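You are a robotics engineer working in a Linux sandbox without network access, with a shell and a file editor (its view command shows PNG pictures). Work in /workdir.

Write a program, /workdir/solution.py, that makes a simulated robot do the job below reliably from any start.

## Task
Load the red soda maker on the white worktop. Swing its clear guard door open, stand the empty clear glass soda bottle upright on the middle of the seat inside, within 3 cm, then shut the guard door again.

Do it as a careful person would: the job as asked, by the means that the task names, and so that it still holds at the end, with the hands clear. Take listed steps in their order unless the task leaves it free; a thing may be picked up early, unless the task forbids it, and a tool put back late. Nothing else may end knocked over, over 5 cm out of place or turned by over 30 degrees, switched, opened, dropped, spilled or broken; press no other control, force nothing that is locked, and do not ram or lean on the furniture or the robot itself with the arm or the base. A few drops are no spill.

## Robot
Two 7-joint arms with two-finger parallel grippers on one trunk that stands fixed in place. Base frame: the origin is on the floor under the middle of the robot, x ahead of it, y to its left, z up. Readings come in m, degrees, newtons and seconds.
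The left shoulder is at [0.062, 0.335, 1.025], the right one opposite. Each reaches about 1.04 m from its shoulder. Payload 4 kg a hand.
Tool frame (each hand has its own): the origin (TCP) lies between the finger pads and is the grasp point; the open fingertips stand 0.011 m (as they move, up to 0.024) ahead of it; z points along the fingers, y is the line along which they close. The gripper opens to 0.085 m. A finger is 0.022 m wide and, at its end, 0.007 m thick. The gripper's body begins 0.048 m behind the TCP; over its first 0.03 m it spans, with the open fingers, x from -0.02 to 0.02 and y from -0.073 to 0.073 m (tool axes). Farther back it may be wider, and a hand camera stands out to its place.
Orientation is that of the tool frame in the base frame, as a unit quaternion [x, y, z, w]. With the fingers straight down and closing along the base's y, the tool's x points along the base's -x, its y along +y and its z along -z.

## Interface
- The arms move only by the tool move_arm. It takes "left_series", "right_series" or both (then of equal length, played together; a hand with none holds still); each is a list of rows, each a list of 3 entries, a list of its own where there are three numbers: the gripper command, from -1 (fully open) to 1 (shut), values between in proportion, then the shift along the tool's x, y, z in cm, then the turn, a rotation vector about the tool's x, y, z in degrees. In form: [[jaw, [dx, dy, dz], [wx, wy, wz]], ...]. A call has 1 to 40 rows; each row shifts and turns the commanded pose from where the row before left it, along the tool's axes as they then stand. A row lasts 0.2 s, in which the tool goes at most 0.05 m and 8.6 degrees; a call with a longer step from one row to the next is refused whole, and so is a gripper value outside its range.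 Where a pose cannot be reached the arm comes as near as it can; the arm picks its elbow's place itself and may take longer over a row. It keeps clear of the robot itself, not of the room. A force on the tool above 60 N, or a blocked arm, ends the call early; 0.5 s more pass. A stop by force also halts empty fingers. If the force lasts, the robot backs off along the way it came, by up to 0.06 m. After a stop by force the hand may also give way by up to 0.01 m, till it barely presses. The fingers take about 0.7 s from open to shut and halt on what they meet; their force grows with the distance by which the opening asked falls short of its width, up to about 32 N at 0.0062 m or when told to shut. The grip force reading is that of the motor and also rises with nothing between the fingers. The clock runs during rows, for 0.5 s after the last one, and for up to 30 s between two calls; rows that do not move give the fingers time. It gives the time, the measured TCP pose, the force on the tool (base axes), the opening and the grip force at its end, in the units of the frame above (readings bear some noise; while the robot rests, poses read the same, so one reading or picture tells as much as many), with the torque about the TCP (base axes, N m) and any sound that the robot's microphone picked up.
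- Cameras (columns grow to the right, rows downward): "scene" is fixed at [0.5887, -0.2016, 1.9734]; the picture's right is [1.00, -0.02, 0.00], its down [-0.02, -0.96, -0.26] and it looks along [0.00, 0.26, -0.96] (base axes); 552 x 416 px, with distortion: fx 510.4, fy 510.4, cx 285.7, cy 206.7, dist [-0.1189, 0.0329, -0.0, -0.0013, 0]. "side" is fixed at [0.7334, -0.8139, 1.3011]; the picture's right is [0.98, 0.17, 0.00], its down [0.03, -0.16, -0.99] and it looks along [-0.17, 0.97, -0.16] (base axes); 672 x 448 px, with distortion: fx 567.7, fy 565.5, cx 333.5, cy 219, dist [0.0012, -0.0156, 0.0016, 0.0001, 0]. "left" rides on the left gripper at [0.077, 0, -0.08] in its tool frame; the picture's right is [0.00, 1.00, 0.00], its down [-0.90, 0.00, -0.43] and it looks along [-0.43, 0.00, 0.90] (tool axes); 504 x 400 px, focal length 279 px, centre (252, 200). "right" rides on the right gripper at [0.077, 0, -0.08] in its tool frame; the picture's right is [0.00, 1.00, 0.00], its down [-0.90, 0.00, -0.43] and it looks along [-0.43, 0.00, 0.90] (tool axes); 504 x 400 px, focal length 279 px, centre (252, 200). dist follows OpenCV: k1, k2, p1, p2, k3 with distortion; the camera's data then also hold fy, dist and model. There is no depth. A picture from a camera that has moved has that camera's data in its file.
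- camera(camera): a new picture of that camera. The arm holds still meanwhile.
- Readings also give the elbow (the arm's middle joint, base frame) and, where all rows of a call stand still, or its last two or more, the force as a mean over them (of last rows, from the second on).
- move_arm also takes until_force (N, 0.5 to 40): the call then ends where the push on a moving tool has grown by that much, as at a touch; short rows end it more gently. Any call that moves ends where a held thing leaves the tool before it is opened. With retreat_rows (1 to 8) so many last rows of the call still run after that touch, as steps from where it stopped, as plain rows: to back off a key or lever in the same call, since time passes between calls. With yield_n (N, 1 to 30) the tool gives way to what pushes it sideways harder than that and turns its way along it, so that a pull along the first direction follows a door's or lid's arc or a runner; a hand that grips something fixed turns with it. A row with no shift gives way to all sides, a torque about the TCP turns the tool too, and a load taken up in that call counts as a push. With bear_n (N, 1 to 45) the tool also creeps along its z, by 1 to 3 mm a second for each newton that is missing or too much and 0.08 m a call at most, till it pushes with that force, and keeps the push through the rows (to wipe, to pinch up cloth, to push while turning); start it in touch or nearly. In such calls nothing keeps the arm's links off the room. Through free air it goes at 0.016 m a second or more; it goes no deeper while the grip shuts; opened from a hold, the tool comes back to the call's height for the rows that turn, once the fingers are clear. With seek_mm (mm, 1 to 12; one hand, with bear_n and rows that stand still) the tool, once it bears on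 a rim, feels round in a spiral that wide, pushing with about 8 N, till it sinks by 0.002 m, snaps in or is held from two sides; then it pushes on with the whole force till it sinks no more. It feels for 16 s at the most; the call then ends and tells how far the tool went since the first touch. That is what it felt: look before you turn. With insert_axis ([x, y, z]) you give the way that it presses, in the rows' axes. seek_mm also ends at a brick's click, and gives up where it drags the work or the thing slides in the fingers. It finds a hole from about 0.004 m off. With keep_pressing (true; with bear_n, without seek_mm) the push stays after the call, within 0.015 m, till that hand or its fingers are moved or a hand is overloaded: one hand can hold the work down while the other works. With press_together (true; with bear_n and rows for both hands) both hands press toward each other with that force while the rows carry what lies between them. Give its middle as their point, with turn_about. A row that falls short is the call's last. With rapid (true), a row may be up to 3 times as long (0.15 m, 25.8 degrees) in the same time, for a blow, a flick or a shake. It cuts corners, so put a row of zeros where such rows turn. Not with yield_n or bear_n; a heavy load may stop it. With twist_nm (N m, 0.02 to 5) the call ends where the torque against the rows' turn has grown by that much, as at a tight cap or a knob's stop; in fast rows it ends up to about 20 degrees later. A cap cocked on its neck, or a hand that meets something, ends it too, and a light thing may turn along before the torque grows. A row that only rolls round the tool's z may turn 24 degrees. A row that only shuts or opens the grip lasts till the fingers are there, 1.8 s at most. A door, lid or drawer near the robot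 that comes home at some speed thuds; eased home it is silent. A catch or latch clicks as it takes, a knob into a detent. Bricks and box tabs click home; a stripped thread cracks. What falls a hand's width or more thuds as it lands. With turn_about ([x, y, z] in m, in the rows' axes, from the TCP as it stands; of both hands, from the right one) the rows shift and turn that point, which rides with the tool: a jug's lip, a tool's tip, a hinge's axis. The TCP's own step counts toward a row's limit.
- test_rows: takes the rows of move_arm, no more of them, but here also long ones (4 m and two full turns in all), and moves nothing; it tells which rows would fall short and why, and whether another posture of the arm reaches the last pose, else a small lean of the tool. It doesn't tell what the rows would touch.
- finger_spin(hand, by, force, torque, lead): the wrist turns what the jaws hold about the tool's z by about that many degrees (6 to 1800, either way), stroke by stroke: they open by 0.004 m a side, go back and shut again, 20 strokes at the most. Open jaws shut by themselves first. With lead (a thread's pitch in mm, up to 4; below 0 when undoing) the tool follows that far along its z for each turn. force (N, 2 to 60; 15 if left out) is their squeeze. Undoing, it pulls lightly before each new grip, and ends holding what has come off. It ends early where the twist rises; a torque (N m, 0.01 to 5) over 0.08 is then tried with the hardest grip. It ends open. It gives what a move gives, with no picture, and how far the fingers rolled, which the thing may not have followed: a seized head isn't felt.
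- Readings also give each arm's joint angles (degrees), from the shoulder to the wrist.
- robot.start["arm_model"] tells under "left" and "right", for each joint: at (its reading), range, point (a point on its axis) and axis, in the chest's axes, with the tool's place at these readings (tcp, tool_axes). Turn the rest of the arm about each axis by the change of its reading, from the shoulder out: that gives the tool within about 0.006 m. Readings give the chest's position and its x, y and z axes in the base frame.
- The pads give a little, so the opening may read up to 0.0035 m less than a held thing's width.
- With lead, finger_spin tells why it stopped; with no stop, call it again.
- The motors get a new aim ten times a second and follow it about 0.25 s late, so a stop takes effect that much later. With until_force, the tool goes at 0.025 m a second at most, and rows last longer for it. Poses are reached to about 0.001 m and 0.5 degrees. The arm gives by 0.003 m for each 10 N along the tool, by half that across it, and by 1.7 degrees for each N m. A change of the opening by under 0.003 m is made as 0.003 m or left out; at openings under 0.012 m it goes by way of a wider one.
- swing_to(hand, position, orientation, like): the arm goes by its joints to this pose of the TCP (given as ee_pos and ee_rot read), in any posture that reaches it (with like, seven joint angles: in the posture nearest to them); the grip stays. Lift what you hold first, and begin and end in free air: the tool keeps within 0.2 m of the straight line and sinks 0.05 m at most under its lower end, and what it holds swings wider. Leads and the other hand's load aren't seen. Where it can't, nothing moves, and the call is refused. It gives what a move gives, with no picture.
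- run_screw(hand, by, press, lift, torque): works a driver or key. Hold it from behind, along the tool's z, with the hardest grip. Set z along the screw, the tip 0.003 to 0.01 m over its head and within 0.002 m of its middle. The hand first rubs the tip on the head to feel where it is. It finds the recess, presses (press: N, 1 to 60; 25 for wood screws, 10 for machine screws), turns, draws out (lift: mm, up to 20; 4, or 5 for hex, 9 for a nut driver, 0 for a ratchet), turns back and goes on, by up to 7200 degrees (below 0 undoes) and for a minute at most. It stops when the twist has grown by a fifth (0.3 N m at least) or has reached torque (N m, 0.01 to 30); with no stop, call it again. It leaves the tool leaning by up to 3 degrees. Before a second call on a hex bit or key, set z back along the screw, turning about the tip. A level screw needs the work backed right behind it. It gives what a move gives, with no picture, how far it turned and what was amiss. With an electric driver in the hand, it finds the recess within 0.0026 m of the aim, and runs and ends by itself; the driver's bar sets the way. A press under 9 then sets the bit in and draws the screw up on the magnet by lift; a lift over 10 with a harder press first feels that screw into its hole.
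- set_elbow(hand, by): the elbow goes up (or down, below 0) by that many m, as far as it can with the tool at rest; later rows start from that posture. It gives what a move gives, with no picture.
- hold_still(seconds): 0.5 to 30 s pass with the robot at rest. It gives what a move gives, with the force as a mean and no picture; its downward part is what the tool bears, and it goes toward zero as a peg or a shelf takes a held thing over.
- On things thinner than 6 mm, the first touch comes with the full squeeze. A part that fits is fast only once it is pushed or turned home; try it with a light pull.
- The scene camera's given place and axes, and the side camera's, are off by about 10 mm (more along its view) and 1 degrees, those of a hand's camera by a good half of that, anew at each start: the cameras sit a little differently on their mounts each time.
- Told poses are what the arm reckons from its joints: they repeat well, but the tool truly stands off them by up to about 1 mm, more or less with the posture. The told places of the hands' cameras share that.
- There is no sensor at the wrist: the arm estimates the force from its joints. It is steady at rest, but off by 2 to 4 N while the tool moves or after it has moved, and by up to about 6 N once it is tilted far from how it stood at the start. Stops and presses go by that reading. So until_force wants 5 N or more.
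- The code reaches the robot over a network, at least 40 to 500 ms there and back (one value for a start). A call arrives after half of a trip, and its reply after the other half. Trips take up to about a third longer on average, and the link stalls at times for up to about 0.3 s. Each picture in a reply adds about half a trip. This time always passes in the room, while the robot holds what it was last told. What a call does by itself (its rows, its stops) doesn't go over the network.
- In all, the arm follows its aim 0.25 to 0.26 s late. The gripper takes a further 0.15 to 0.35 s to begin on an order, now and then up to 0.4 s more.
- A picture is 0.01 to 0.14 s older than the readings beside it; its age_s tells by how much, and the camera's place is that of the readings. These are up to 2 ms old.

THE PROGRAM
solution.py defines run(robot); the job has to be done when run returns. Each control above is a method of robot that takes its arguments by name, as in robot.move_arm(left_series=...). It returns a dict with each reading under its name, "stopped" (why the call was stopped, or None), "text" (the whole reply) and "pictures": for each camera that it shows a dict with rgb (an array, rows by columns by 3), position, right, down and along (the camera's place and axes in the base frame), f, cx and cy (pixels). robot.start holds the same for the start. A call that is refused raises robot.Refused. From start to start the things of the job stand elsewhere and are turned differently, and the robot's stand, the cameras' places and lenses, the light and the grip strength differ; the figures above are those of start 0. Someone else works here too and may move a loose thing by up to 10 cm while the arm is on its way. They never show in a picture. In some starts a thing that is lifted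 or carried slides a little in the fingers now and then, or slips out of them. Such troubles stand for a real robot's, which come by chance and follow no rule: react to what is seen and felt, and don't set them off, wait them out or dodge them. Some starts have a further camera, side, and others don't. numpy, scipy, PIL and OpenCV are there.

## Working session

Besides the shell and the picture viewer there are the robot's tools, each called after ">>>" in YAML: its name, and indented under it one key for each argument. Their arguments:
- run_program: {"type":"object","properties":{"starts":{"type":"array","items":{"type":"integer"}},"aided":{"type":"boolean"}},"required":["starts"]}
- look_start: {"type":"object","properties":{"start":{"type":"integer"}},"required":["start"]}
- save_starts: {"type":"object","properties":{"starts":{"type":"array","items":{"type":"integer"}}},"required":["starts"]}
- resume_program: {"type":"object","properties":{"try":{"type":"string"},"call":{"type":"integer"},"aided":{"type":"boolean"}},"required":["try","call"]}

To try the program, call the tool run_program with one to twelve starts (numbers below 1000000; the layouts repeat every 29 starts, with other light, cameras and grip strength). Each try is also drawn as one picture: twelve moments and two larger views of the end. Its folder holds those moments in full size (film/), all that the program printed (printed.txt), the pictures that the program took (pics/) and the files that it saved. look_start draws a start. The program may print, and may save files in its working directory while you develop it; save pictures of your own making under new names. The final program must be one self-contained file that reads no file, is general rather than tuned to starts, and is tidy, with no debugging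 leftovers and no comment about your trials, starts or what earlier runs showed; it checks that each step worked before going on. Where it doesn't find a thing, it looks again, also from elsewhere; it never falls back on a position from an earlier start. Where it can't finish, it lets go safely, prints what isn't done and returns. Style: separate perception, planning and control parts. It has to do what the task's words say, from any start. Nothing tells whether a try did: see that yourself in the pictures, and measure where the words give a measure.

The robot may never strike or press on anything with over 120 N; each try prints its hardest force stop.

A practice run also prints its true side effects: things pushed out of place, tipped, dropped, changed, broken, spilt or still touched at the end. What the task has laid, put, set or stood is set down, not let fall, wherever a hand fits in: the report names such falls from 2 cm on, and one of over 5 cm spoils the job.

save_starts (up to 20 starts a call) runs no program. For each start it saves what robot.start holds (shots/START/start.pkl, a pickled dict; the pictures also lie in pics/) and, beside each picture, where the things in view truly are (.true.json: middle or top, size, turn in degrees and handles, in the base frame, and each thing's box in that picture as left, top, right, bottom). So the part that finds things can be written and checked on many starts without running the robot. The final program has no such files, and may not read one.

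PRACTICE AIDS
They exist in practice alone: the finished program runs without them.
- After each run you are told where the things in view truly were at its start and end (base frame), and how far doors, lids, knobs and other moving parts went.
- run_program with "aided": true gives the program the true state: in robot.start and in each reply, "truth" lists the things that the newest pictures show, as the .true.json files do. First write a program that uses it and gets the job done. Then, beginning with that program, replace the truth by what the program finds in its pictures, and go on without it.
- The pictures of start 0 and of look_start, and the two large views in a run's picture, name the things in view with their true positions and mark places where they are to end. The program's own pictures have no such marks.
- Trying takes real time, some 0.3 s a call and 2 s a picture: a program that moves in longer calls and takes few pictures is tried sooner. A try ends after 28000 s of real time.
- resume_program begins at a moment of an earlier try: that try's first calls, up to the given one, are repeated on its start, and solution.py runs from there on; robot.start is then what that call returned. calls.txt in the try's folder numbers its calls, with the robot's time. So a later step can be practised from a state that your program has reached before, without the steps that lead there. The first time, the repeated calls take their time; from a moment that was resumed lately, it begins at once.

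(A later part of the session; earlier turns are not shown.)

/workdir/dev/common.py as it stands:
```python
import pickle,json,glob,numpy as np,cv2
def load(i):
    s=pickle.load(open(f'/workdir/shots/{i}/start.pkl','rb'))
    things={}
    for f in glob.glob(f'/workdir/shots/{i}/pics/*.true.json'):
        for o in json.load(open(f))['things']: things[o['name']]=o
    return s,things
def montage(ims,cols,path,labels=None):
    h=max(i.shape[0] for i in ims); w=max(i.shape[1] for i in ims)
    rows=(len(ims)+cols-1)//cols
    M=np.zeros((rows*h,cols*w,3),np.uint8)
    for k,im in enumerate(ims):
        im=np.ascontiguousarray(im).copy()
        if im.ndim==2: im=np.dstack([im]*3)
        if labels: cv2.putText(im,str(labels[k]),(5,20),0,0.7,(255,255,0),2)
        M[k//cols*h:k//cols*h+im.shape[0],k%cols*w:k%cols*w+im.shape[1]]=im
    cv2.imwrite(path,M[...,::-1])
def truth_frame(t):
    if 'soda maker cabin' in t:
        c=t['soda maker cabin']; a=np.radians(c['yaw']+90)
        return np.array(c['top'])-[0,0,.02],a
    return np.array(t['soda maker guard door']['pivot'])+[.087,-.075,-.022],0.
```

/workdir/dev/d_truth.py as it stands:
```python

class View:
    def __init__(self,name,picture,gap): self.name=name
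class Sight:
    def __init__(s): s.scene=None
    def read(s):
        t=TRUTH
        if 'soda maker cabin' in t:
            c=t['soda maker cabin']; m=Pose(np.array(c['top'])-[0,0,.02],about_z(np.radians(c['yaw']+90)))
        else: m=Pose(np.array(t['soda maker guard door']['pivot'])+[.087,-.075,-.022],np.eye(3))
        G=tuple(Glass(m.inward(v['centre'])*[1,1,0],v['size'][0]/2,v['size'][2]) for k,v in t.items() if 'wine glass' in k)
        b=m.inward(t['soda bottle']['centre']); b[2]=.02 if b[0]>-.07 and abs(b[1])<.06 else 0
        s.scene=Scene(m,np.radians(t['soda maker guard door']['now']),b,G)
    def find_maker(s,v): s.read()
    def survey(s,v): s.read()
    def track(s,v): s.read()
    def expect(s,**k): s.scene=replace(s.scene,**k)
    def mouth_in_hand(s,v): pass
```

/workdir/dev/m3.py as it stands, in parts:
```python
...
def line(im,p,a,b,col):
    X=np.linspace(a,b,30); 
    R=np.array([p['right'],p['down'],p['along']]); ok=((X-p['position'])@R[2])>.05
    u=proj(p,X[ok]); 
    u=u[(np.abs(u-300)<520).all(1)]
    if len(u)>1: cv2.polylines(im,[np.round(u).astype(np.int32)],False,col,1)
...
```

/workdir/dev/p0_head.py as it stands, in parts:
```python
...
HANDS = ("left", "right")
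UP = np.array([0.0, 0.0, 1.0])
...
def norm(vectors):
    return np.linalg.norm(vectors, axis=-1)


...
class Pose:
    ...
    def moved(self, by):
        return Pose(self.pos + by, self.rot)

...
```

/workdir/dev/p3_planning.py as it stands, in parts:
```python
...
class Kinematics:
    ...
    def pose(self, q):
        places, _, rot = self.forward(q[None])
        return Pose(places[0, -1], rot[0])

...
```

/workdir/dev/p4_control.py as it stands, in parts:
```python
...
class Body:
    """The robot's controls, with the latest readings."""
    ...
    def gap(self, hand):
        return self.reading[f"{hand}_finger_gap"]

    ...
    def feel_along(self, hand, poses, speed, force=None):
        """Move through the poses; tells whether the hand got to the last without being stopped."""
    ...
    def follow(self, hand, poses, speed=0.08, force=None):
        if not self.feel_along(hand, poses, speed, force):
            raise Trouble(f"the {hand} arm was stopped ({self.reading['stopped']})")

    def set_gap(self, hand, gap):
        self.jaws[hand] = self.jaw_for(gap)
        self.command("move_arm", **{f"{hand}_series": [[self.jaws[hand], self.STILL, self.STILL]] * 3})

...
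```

```bash
cd /workdir; grep -E ' l t' runs/009_start28/moves.txt | sed -n 17,60p | sed -E 's/\[[-0-9]+, [-0-9]+, [-0-9]+, [-0-9]+, [-0-9]+, [-0-9]+, [-0-9]+\]//' | cut -c1-200 | grep move_; cd dev; cat >> geo.py <<'E'
def runlog(folder):
    out=[]
    with open(folder+'/log.pkl','rb') as f:
        while True:
            try: out.append(pickle.load(f))
            except EOFError: return out
E
cat > slides.py <<'E'
from geo import *
import sys
np.set_printoptions(precision=1,suppress=True,linewidth=200)
for f in sorted(glob.glob('/workdir/runs/'+sys.argv[1])):
    print(f[14:],end=': ')
    for n,c,p,l,t in runlog(f):
        if c in('left','right') and .028<l[c+'_finger_gap']<.039 and l[c+'_gripper_force']>5:
            b=t['soda bottle']; print(f"[{(l[c+'_ee_pos'][2]-b['centre'][2]-.1154)*1000:.0f} t{b['tilt']} g{l[c+'_finger_gap']*1000:.1f} f{l[c+'_gripper_force']:.0f}]",end='')
    print()
E
python slides.py '00[89]*'
```

```text
# 40 move_ l t86 [0.6192, -0.1418, 1.2479]   F [2.8, -3.8, -1.2] gap 0.0851  [([0.732, -0.142, 1.035], 0)]
# 44 move_ l t90 [0.6941, -0.1415, 1.1995]   F [1.7, -3.2, -1.8] gap 0.0851  [([0.732, -0.142, 1.035], 0)]
# 48 move_ l t95 [0.7177, -0.1419, 1.1504]   F [3.0, -3.8, -1.2] gap 0.0851  [([0.732, -0.142, 1.035], 0)]
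# 50 move_ l t98 [0.7175, -0.1421, 1.1509]   F [3.2, -3.9, -1.2] gap 0.0353  [([0.732, -0.142, 1.035], 0)]
# 52 move_ l t102 [0.801, -0.0029, 1.1648]   F [1.9, -5.4, 2.1] gap 0.0344  [([0.804, -0.011, 1.038], 6)]
# 54 move_ l t104 [0.8021, -0.0025, 1.1793]   F [2.6, -3.9, -7.2] gap 0.034  [([0.805, -0.006, 1.052], 5)]
# 56 move_ l t110 [0.9119, -0.001, 1.1829]   F [0.8, -3.6, -5.1] gap 0.0331  [([0.891, -0.006, 1.06], 17)]
# 58 move_ l t112 [0.9211, -0.0034, 1.1754]   F [0.7, -4.1, -3.2] gap 0.0328  [([0.892, -0.007, 1.054], 21)]
# 60 move_ l t114 [0.9352, -0.0022, 1.1767]   F [0.0, -3.1, -3.3] gap 0.0328  [([0.902, -0.005, 1.057], 23)]
# 62 move_ l t116 [0.9374, -0.0031, 1.1679]   F [0.9, -4.0, -4.9] gap 0.0328  [([0.9, -0.004, 1.05], 25)]
# 64 move_ l t119 [0.9372, -0.0027, 1.1691]   F [3.4, -3.4, 0.0] gap 0.0436  [([0.872, 0.009, 0.968], 82)]
# 65 move_ l t121 [0.8864, -0.003, 1.179]   F [2.7, -3.3, -1.5] gap 0.0436  [([0.872, 0.009, 0.968], 82)]
# 67 move_ l t124 [0.7502, -0.0018, 1.252]   F [2.9, -4.6, -1.2] gap 0.0436  [([0.872, 0.009, 0.968], 82)]
# 69 move_ l t127 [0.7502, -0.0026, 1.2531]   F [2.1, -3.5, -1.9] gap 0.0851  [([0.872, 0.009, 0.968], 82)]
# 70 move_ l t130 [0.7108, -0.0018, 1.2601]   F [2.7, -3.1, -1.8] gap 0.0851  [([0.872, 0.009, 0.968], 82)]
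# 71 move_ l t131 [0.7108, -0.0023, 1.2602]   F [2.9, -2.4, -1.9] gap 0.0851  [([0.872, 0.009, 0.968], 82)]
# 72 move_ l t135 [0.6714, -0.0017, 1.2674]   F [2.7, -4.1, -1.5] gap 0.0851  [([0.872, 0.009, 0.968], 82)]
# 73 move_ l t136 [0.6716, -0.0021, 1.267]   F [2.6, -4.2, -1.3] gap 0.0851  [([0.872, 0.009, 0.968], 82)]
# 74 move_ l t141 [0.6321, -0.0026, 1.2739]   F [2.5, -3.7, -0.4] gap 0.0851  [([0.872, 0.009, 0.968], 82)]
# 75 move_ l t142 [0.6321, -0.0028, 1.274]   F [2.6, -3.6, -0.4] gap 0.0851  [([0.872, 0.009, 0.968], 82)]
008_start0: [0 t0 g35.5 f32][0 t0 g35.5 f32][1 t1 g35.5 f32][0 t1 g35.5 f32][1 t0 g35.5 f32][-0 t1 g35.5 f32][1 t0 g35.5 f32]
008_start3: [-0 t0 g35.6 f31][-1 t1 g35.6 f32][0 t0 g35.6 f32][1 t0 g35.1 f32][1 t0 g35.1 f32][0 t0 g35.1 f32][1 t0 g35.1 f32][-1 t0 g35.1 f32][1 t0 g35.1 f31][1 t0 g35.1 f32]
009_start28: [1 t0 g35.3 f40][11 t6 g34.4 f39][11 t5 g34.0 f38][8 t17 g33.1 f34][8 t21 g32.8 f34][4 t23 g32.8 f34][2 t25 g32.8 f34]
009_start34: [0 t0 g35.6 f42][-1 t1 g35.6 f42][0 t0 g35.6 f41][1 t1 g35.6 f42][-1 t1 g35.6 f42][1 t1 g35.6 f42][1 t1 g35.6 f42]
009_start35: [0 t0 g35.3 f40][1 t1 g34.7 f40][1 t0 g34.7 f40][1 t0 g34.7 f40][0 t1 g34.7 f40][0 t0 g34.7 f40][1 t0 g34.7 f40]
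009_start38: [-0 t0 g33.8 f39][0 t0 g33.8 f39][0 t0 g33.8 f39][-1 t0 g33.8 f39][-1 t0 g33.8 f39][-0 t0 g33.8 f39][-0 t0 g33.8 f38]
009_start41: [0 t0 g34.0 f21][7 t13 g32.9 f22][12 t5 g31.8 f22][13 t1 g31.8 f22][12 t2 g31.8 f22][11 t5 g31.8 f21][6 t5 g32.6 f22]
009_start45: [0 t0 g35.5 f24][0 t0 g35.5 f26][8 t0 g35.5 f24][7 t1 g35.2 f25][8 t0 g35.2 f25][8 t0 g35.2 f25][7 t0 g35.2 f25]
009_start46: [0 t0 g33.9 f28][2 t0 g33.9 f28][3 t0 g33.9 f27][1 t0 g34.8 f28][12 t5 g33.9 f28][13 t3 g33.3 f29][7 t18 g33.3 f28][5 t21 g33.3 f28][4 t24 g33.3 f28][2 t26 g33.3 f28][-3 t6 g36.3 f28][-3 t4 g35.7 f28][-2 t4 g35.7 f28][-2 t4 g35.7 f28][3 t3 g35.1 f28][3 t2 g35.1 f28][3 t2 g34.8 f28]
009_start48: [1 t0 g35.3 f24][-0 t0 g35.3 f24][-0 t0 g35.3 f24][0 t0 g35.3 f24][0 t0 g35.3 f24][0 t0 g35.0 f24][1 t0 g35.0 f24]
009_start51: [0 t0 g34.8 f38][-0 t1 g34.4 f36][1 t0 g34.4 f36][-1 t0 g35.2 f37][-1 t0 g35.2 f38][-1 t1 g35.2 f38][-1 t1 g35.2 f38][-1 t0 g35.2 f38][-1 t0 g35.2 f38][-1 t0 g35.2 f38]
009_start54: [-0 t1 g34.4 f40][1 t1 g34.4 f41][0 t0 g34.4 f41][-1 t0 g34.4 f41][-1 t0 g34.4 f40][-0 t0 g34.4 f41][-1 t0 g34.4 f41]
```

```bash
cd /workdir/dev
cat > x_slide.py <<'E'

def run(robot):
    b=Body(robot); h=[h for h in HANDS if .028<b.gap(h)<.039][0]; b.jaws[h]=1.0
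    robot.camera(camera='scene'); P=b.pose(h); out=[]
    def st():
        t=[t for t in b.reading['truth'] if t['name']=='soda bottle'][0]
        return round((b.pose(h).pos[2]-t['centre'][2]-.1154)*1000),t['tilt'],t['centre']
    for rep in range(5):
        b.feel_along(h,[P.moved(.03*UP)],.05); line=[f"t{b.reading['time']:.0f} lift {st()[0]}"]
        for k in range(12):
            ok=b.feel_along(h,[P.moved(np.array([0,-.04*(1-k%2),.03]))],.05); s=st(); line.append(f"{s[0]}/{s[1]}")
            if not ok: line.append(b.reading['stopped'][:90]+str(b.reading.get('heard'))); break
        print(*line,b.gap(h))
        if b.gap(h)>.02: b.feel_along(h,[P],.015,8)
        b.set_gap(h,.06); s=st()
        if s[1]>3: break
        P=Pose(np.array([*(np.array(s[2][:2])-.014*P.rot[:2,2]),P.pos[2]]),P.rot); b.follow(h,[P],.03); b.set_gap(h,0)
E
cat p0_head.py p1_shapes.py d_truth.py p3_planning.py p4_control.py x_slide.py > ../solution.py; grep -m3 'gap 0.035' ../runs/009_start45/moves.txt | cut -c1-60
```

```text
# 56 move_ r t107 [0.671, -0.1864, 1.1504] [-106, -68, -70, 
# 58 move_ r t111 [0.7516, -0.0527, 1.1628] [-105, -68, -81,
# 60 move_ r t113 [0.7514, -0.0529, 1.182] [-105, -65, -81, 
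```

>>> resume_program:
  try: "009_start41"
  call: 54
  aided: true

```text
start 41: the program ran to its end; ended at 209 s after 83 calls; force stops 0; side effects: soda bottle is still touched; picture: runs/010_start41/film.png
truly, at the start (base frame, m): soda maker guard door middle [0.833, -0.007, 1.16], turned to 0.0 degrees (shut 0.0, open 110.0); soda bottle middle [0.613, -0.107, 1.035], turned 0.0 degrees; soda maker cabin top [0.915, 0.0, 0.93], turned -90.0 degrees; spotted red wine glass middle [0.625, 0.167, 1.017], turned 15.0 degrees; spotted white wine glass middle [0.625, 0.037, 1.007], turned 143.0 degrees
truly, at the end (base frame, m): soda maker guard door middle [0.748, 0.093, 1.16], turned to 105.8 degrees (shut 0.0, open 110.0); soda bottle middle [0.623, -0.117, 1.035], turned 0.0 degrees; soda maker cabin top [0.915, 0.0, 0.93], turned -90.0 degrees; spotted white wine glass middle [0.625, 0.037, 1.007], turned 143.0 degrees; spotted red wine glass middle [0.625, 0.167, 1.017], turned 15.0 degrees; soda maker gas key middle [0.836, 0.02, 1.416], slid to -0.0 (shut 0.0, open 0.003); soda maker head middle [0.915, 0.0, 1.404], slid to 0.0 (shut 0.0, open 0.179); gas cylinder valve middle [1.014, -0.115, 1.286], turned to 0.0 degrees (shut 0.0, open 90.0)
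truly, parts that move: soda maker guard door turns from 0 (shut) to 110 (open) degrees: 0 at the start, 0 to 105.8 on the way, 105.8 at the end; soda maker gas key slides from 0 (shut) to 3 (open) mm: -0 at the start, -0 to -0 on the way, -0 at the end; soda maker clamp lever turns from 0 (shut) to 85 (open) degrees: 0 at the start, 0 to 0 on the way, 0 at the end; gas cylinder valve turns from 0 (shut) to 90 (open) degrees: 0 at the start, 0 to 0 on the way, 0 at the end; glass polisher power switch turns from 0 (shut) to 70 (open) degrees: 0 at the start, 0 to 0 on the way, 0 at the end; soda maker head slides from 0 (shut) to 179 (open) mm: 0 at the start, 0 to 0 on the way, 0 at the end
t79 lift 31 30/0 31/0 30/0 30/0 31/0 30/0 29/0 30/0 30/0 31/0 30/0 30/0 0.0
t103 lift 31 30/0 30/0 30/0 31/0 30/0 31/0 29/0 31/0 30/0 30/0 30/0 30/0 0.0
t129 lift 0 -1/1 -1/1 -1/1 0/1 0/1 -1/1 0/1 -1/1 0/1 0/1 0/1 0/1 0.034
t156 lift 30 30/0 30/0 30/0 30/0 29/0 31/0 30/0 30/0 30/0 30/0 30/0 29/0 0.0
t181 lift 0 0/1 0/1 0/1 0/1 0/1 0/1 0/1 0/1 0/1 -1/1 0/0 -1/1 0.034
```

>>> resume_program:
  try: "009_start28"
  call: 50
  aided: true

```text
start 28: the program ran to its end; ended at 267 s after 85 calls; force stops 0; side effects: soda bottle is still touched; picture: runs/011_start28/film.png
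truly, at the start (base frame, m): soda maker guard door middle [0.883, -0.007, 1.16], turned to 0.0 degrees (shut 0.0, open 110.0); soda bottle middle [0.732, -0.142, 1.035], turned -10.0 degrees; soda maker cabin top [0.965, 0.0, 0.93], turned -90.0 degrees
truly, at the end (base frame, m): soda maker guard door middle [0.798, 0.093, 1.16], turned to 106.1 degrees (shut 0.0, open 110.0); soda bottle middle [0.733, -0.133, 1.035], turned -4.0 degrees; soda maker cabin top [0.965, 0.0, 0.93], turned -90.0 degrees; soda maker gas key middle [0.886, 0.02, 1.416], slid to -0.0 (shut 0.0, open 0.003); gas cylinder valve middle [1.064, -0.115, 1.286], turned to 0.0 degrees (shut 0.0, open 90.0); spotted white wine glass middle [0.725, 0.22, 1.007], turned 143.0 degrees; soda maker head middle [0.965, 0.0, 1.404], slid to 0.0 (shut 0.0, open 0.179)
truly, parts that move: soda maker guard door turns from 0 (shut) to 110 (open) degrees: 0 at the start, 0 to 106.1 on the way, 106.1 at the end; soda maker gas key slides from 0 (shut) to 3 (open) mm: -0 at the start, -0 to -0 on the way, -0 at the end; soda maker head slides from 0 (shut) to 179 (open) mm: 0 at the start, 0 to 0 on the way, 0 at the end; soda maker clamp lever turns from 0 (shut) to 85 (open) degrees: 0 at the start, 0 to 0 on the way, 0 at the end; polishing mop turns from 0 (shut) to 360 (open) degrees: 0 at the start, 0 to 0 on the way, 0 at the end; glass polisher power switch turns from 0 (shut) to 70 (open) degrees: 0 at the start, 0 to 0 on the way, 0 at the end; gas cylinder valve turns from 0 (shut) to 90 (open) degrees: 0 at the start, 0 to 0 on the way, 0 at the end
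t101 lift 22 22/1 21/1 22/1 21/1 22/1 21/1 22/1 22/1 22/1 22/1 21/1 21/1 0.0337
t136 lift 0 0/1 0/1 0/0 0/0 0/1 0/0 0/0 0/0 0/0 0/0 0/1 0/1 0.0353
t173 lift 31 30/0 30/0 31/0 29/0 31/0 30/0 31/0 29/0 31/0 30/0 31/0 30/0 0.0
t202 lift 0 1/0 0/0 0/0 0/0 0/0 0/0 0/0 0/0 0/0 0/0 0/0 1/0 0.0347
t236 lift 1 1/1 1/0 2/1 1/0 1/1 2/0 2/1 2/0 2/1 1/0 1/0 1/0 0.0344
```

>>> resume_program:
  try: "009_start46"
  call: 87
  aided: true

```text
start 46: the program ran to its end; ended at 308 s after 73 calls; force stops 0; side effects: soda bottle is still touched; picture: runs/012_start46/film.png
truly, at the start (base frame, m): soda maker guard door middle [0.833, -0.007, 1.16], turned to 0.0 degrees (shut 0.0, open 110.0); soda bottle middle [0.695, 0.161, 1.035], turned 98.0 degrees; soda maker cabin top [0.915, 0.0, 0.93], turned -90.0 degrees; spotted white wine glass middle [0.582, 0.22, 1.007], turned 143.0 degrees; spotted red wine glass middle [0.582, 0.35, 1.017], turned 15.0 degrees
truly, at the end (base frame, m): soda maker guard door middle [0.748, 0.092, 1.16], turned to 105.4 degrees (shut 0.0, open 110.0); soda bottle middle [0.779, -0.191, 1.035], turned 71.0 degrees; soda maker cabin top [0.915, 0.0, 0.93], turned -90.0 degrees; gas cylinder valve middle [1.014, -0.115, 1.286], turned to 0.0 degrees (shut 0.0, open 90.0); soda maker gas key middle [0.836, 0.02, 1.416], slid to -0.0 (shut 0.0, open 0.003); soda maker head middle [0.915, 0.0, 1.404], slid to 0.0 (shut 0.0, open 0.179); plug middle [1.021, -0.39, 0.926], turned -90.0 degrees; tap spout middle [0.949, -0.58, 1.182], turned to 0.0 degrees (shut 0.0, open 60.0); spotted red wine glass middle [0.582, 0.35, 1.017], turned 15.0 degrees
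truly, parts that move: soda maker guard door turns from 0 (shut) to 110 (open) degrees: 0 at the start, 0 to 105.4 on the way, 105.4 at the end; soda maker gas key slides from 0 (shut) to 3 (open) mm: -0 at the start, -0 to -0 on the way, -0 at the end; soda maker head slides from 0 (shut) to 179 (open) mm: 0 at the start, 0 to 0 on the way, 0 at the end; soda maker clamp lever turns from 0 (shut) to 85 (open) degrees: 0 at the start, 0 to 0 on the way, 0 at the end; polishing mop turns from 0 (shut) to 360 (open) degrees: 0 at the start, 0 to 0 on the way, 0 at the end; glass polisher power switch turns from 0 (shut) to 70 (open) degrees: 0 at the start, 0 to 0 on the way, 0 at the end; gas cylinder valve turns from 0 (shut) to 90 (open) degrees: 0 at the start, 0 to 0 on the way, 0 at the end; tap spout turns from 0 (shut) to 60 (open) degrees: 0 at the start, 0 to 0 on the way, 0 at the end
t162 lift 31 31/0 30/0 31/0 30/0 31/0 31/0 30/0 31/0 31/0 30/0 31/0 31/0 0.0
t194 lift 1 1/0 0/1 0/0 1/0 1/0 1/0 2/0 2/1 2/1 2/0 3/0 2/0 0.0339
t230 lift 0 0/0 0/1 0/0 -1/0 0/0 0/1 0/1 0/0 0/0 0/1 0/0 0/1 0.0345
t264 lift 0 31/0 stopped in row 5 (right hand): the held thing left the tool; the commanded pose is now theNone 0.0
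t274 lift 0 0/1 0/0 0/1 0/1 0/0 0/1 0/1 0/0 0/1 0/1 0/0 0/1 0.0345
```

```bash
cd /workdir/dev; cat > x_slide.py <<'E'

def run(robot):
    b=Body(robot); h=[h for h in HANDS if .028<b.gap(h)<.039][0]; b.jaws[h]=1.0
    tr=robot.camera(camera='scene')['truth']; P=b.pose(h)
    o=np.array([t for t in tr if 'door' in t['name']][0]['pivot'])+[.087,-.075,0]
    ends=[o[:2]+(-.35,-.22),o[:2]+(-.17,-.07)]
    def st():
        t=[t for t in b.reading['truth'] if t['name']=='soda bottle'][0]
        return round((b.pose(h).pos[2]-t['centre'][2]-.1154)*1000),t['tilt'],t['centre']
    for rep in range(9):
        line=[]
        for z in (.016,.032):
            b.feel_along(h,[P.moved(z*UP)],.05); line.append(str(st()[0]))
        e=max(ends,key=lambda e:norm(e-P.pos[:2])); d=np.r_[e-P.pos[:2],0]; n=int(norm(d)/.025); line.append('|')
        for k in range(n):
            if b.gap(h)<.02: break
            ok=b.feel_along(h,[P.moved(d*(k+1)/n+.032*UP)],.05); s=st(); line.append(f"{s[0]}"+(f"/{s[1]}" if s[1]>1 else ''))
            if not ok: line.append('STOP')
        if b.gap(h)>.02: b.feel_along(h,[b.pose(h).moved(-.033*UP)],.015,8); line.append(f'down {st()[0]}')
        b.set_gap(h,.07); s=st()
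        print(*line,s[1])
        if s[1]>3: break
        P=Pose(np.array([*(np.array(s[2][:2])-.014*P.rot[:2,2]),P.pos[2]]),P.rot); b.follow(h,[P],.03); b.set_gap(h,0)
E
cat p0_head.py p1_shapes.py d_truth.py p3_planning.py p4_control.py x_slide.py > ../solution.py
```

```text
(no output)
```

>>> resume_program:
  try: "009_start41"
  call: 54
  aided: true

```text
start 41: the program ran to its end; ended at 252 s after 123 calls; force stops 0; side effects: soda bottle is still touched; picture: runs/013_start41/film.png
truly, at the start (base frame, m): soda maker guard door middle [0.833, -0.007, 1.16], turned to 0.0 degrees (shut 0.0, open 110.0); soda bottle middle [0.613, -0.107, 1.035], turned 0.0 degrees; soda maker cabin top [0.915, 0.0, 0.93], turned -90.0 degrees; spotted red wine glass middle [0.625, 0.167, 1.017], turned 15.0 degrees; spotted white wine glass middle [0.625, 0.037, 1.007], turned 143.0 degrees
truly, at the end (base frame, m): soda maker guard door middle [0.748, 0.093, 1.16], turned to 105.8 degrees (shut 0.0, open 110.0); soda bottle middle [0.588, -0.22, 1.035], turned -1.0 degrees; soda maker cabin top [0.915, 0.0, 0.93], turned -90.0 degrees; spotted white wine glass middle [0.625, 0.037, 1.007], turned 143.0 degrees; spotted red wine glass middle [0.625, 0.167, 1.017], turned 15.0 degrees; soda maker gas key middle [0.836, 0.02, 1.416], slid to -0.0 (shut 0.0, open 0.003)
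truly, parts that move: soda maker guard door turns from 0 (shut) to 110 (open) degrees: 0 at the start, 0 to 105.8 on the way, 105.8 at the end; soda maker gas key slides from 0 (shut) to 3 (open) mm: -0 at the start, -0 to -0 on the way, -0 at the end; soda maker head slides from 0 (shut) to 179 (open) mm: 0 at the start, 0 to 0 on the way, 0 at the end; gas cylinder valve turns from 0 (shut) to 90 (open) degrees: 0 at the start, 0 to 0 on the way, 0 at the end; polishing mop turns from 0 (shut) to 360 (open) degrees: 0 at the start, 0 to 0 on the way, 0 at the end; soda maker clamp lever turns from 0 (shut) to 85 (open) degrees: 0 at the start, 0 to 0 on the way, 0 at the end; glass polisher power switch turns from 0 (shut) to 70 (open) degrees: 0 at the start, 0 to 0 on the way, 0 at the end
0 0 | 0 1 0 1 8/2 7/2 down 7 0
0 0 | 0 0 1 0 0 1 0 0 1 down 1 0
-1 -1 | 0 0 0 0 0/2 0/2 0/2 0/2 0/2 down 0 0
1 1 | 1 1 0 0 1/2 0 1 1/2 1/2 down 0 0
16 16 | 15 16 16 16 16 16 16 16 16 down 16 0
0 0 | 0 0 0 0 5 5 4 8 8 down 8 0
0 0 | 0 1 1 0 0 0 0 0 4 down 3 0
17 17 | 16 16 17 17 16 16 16 17 17 down 16 0
-1 31 | 0
```

>>> resume_program:
  try: "009_start46"
  call: 87
  aided: true

```text
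start 46: the program ran to its end; ended at 413 s after 134 calls; force stops 0; side effects: soda bottle is still touched; picture: runs/014_start46/film.png
truly, at the start (base frame, m): soda maker guard door middle [0.833, -0.007, 1.16], turned to 0.0 degrees (shut 0.0, open 110.0); soda bottle middle [0.695, 0.161, 1.035], turned 98.0 degrees; soda maker cabin top [0.915, 0.0, 0.93], turned -90.0 degrees; spotted white wine glass middle [0.582, 0.22, 1.007], turned 143.0 degrees; spotted red wine glass middle [0.582, 0.35, 1.017], turned 15.0 degrees
truly, at the end (base frame, m): soda maker guard door middle [0.748, 0.092, 1.16], turned to 105.4 degrees (shut 0.0, open 110.0); soda bottle middle [0.581, -0.218, 1.035], turned 73.0 degrees; soda maker cabin top [0.915, 0.0, 0.93], turned -90.0 degrees; spotted red wine glass middle [0.582, 0.35, 1.017], turned 15.0 degrees; soda maker gas key middle [0.836, 0.02, 1.416], slid to -0.0 (shut 0.0, open 0.003)
truly, parts that move: soda maker guard door turns from 0 (shut) to 110 (open) degrees: 0 at the start, 0 to 105.4 on the way, 105.4 at the end; gas cylinder valve turns from 0 (shut) to 90 (open) degrees: 0 at the start, 0 to 0 on the way, 0 at the end; soda maker gas key slides from 0 (shut) to 3 (open) mm: -0 at the start, -0 to -0 on the way, -0 at the end; soda maker head slides from 0 (shut) to 179 (open) mm: 0 at the start, 0 to 0 on the way, 0 at the end; soda maker clamp lever turns from 0 (shut) to 85 (open) degrees: 0 at the start, 0 to 0 on the way, 0 at the end; polishing mop turns from 0 (shut) to 360 (open) degrees: 0 at the start, 0 to 0 on the way, 0 at the end; glass polisher power switch turns from 0 (shut) to 70 (open) degrees: 0 at the start, 0 to 0 on the way, 0 at the end
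0 0 | 1 0 1 4 5 4 5 down 4 0
0 0 | 1 1 0 0 0 1 0 0 0 down 1 0
0 0 | 0 0 0 0 0 0 0 0 0 down 0 0
1 1 | 0 1 1 1 0 0 1 0 1 down 1 0
0 1 | 1 1 1 0 1 0 1 1 0 down 1 0
17 17 | 17 22 22 22 22 22 22 22 22 down 22 0
20 19 | 19 19 18 19 19 19 18 19 18 down 19 0
19 18 | 18 17 18 17 18 18 18 17 18 down 18 0
1 1 | 1 1 1 1 1 1 1 0 1 down 1 0
```

```bash
cd /workdir/dev
python -c "
from geo import *
L=runlog('../runs/009_start34')
S=[(n,c,p) for n,c,p,l,t in L if c in('left','right') and n>0]
print([(n,c) for n,c,p in S])
sel=[0,1,2,3,6,9,10,12,14,16,17,19,22,23,24,26]
montage([S[k][2]['rgb'] for k in sel],4,'../view/a.png',[f'{S[k][0]}{S[k][1][0]}' for k in sel])
"
```

```text
[(8, 'right'), (9, 'left'), (14, 'left'), (17, 'left'), (21, 'right'), (22, 'left'), (29, 'left'), (34, 'right'), (35, 'left'), (44, 'right'), (45, 'left'), (49, 'right'), (50, 'left'), (53, 'right'), (55, 'right'), (57, 'right'), (59, 'right'), (61, 'right'), (63, 'right'), (65, 'right'), (67, 'right'), (70, 'right'), (72, 'right'), (79, 'right'), (80, 'left'), (85, 'left'), (88, 'left'), (92, 'right'), (93, 'left'), (100, 'left'), (105, 'right'), (106, 'left')]
```

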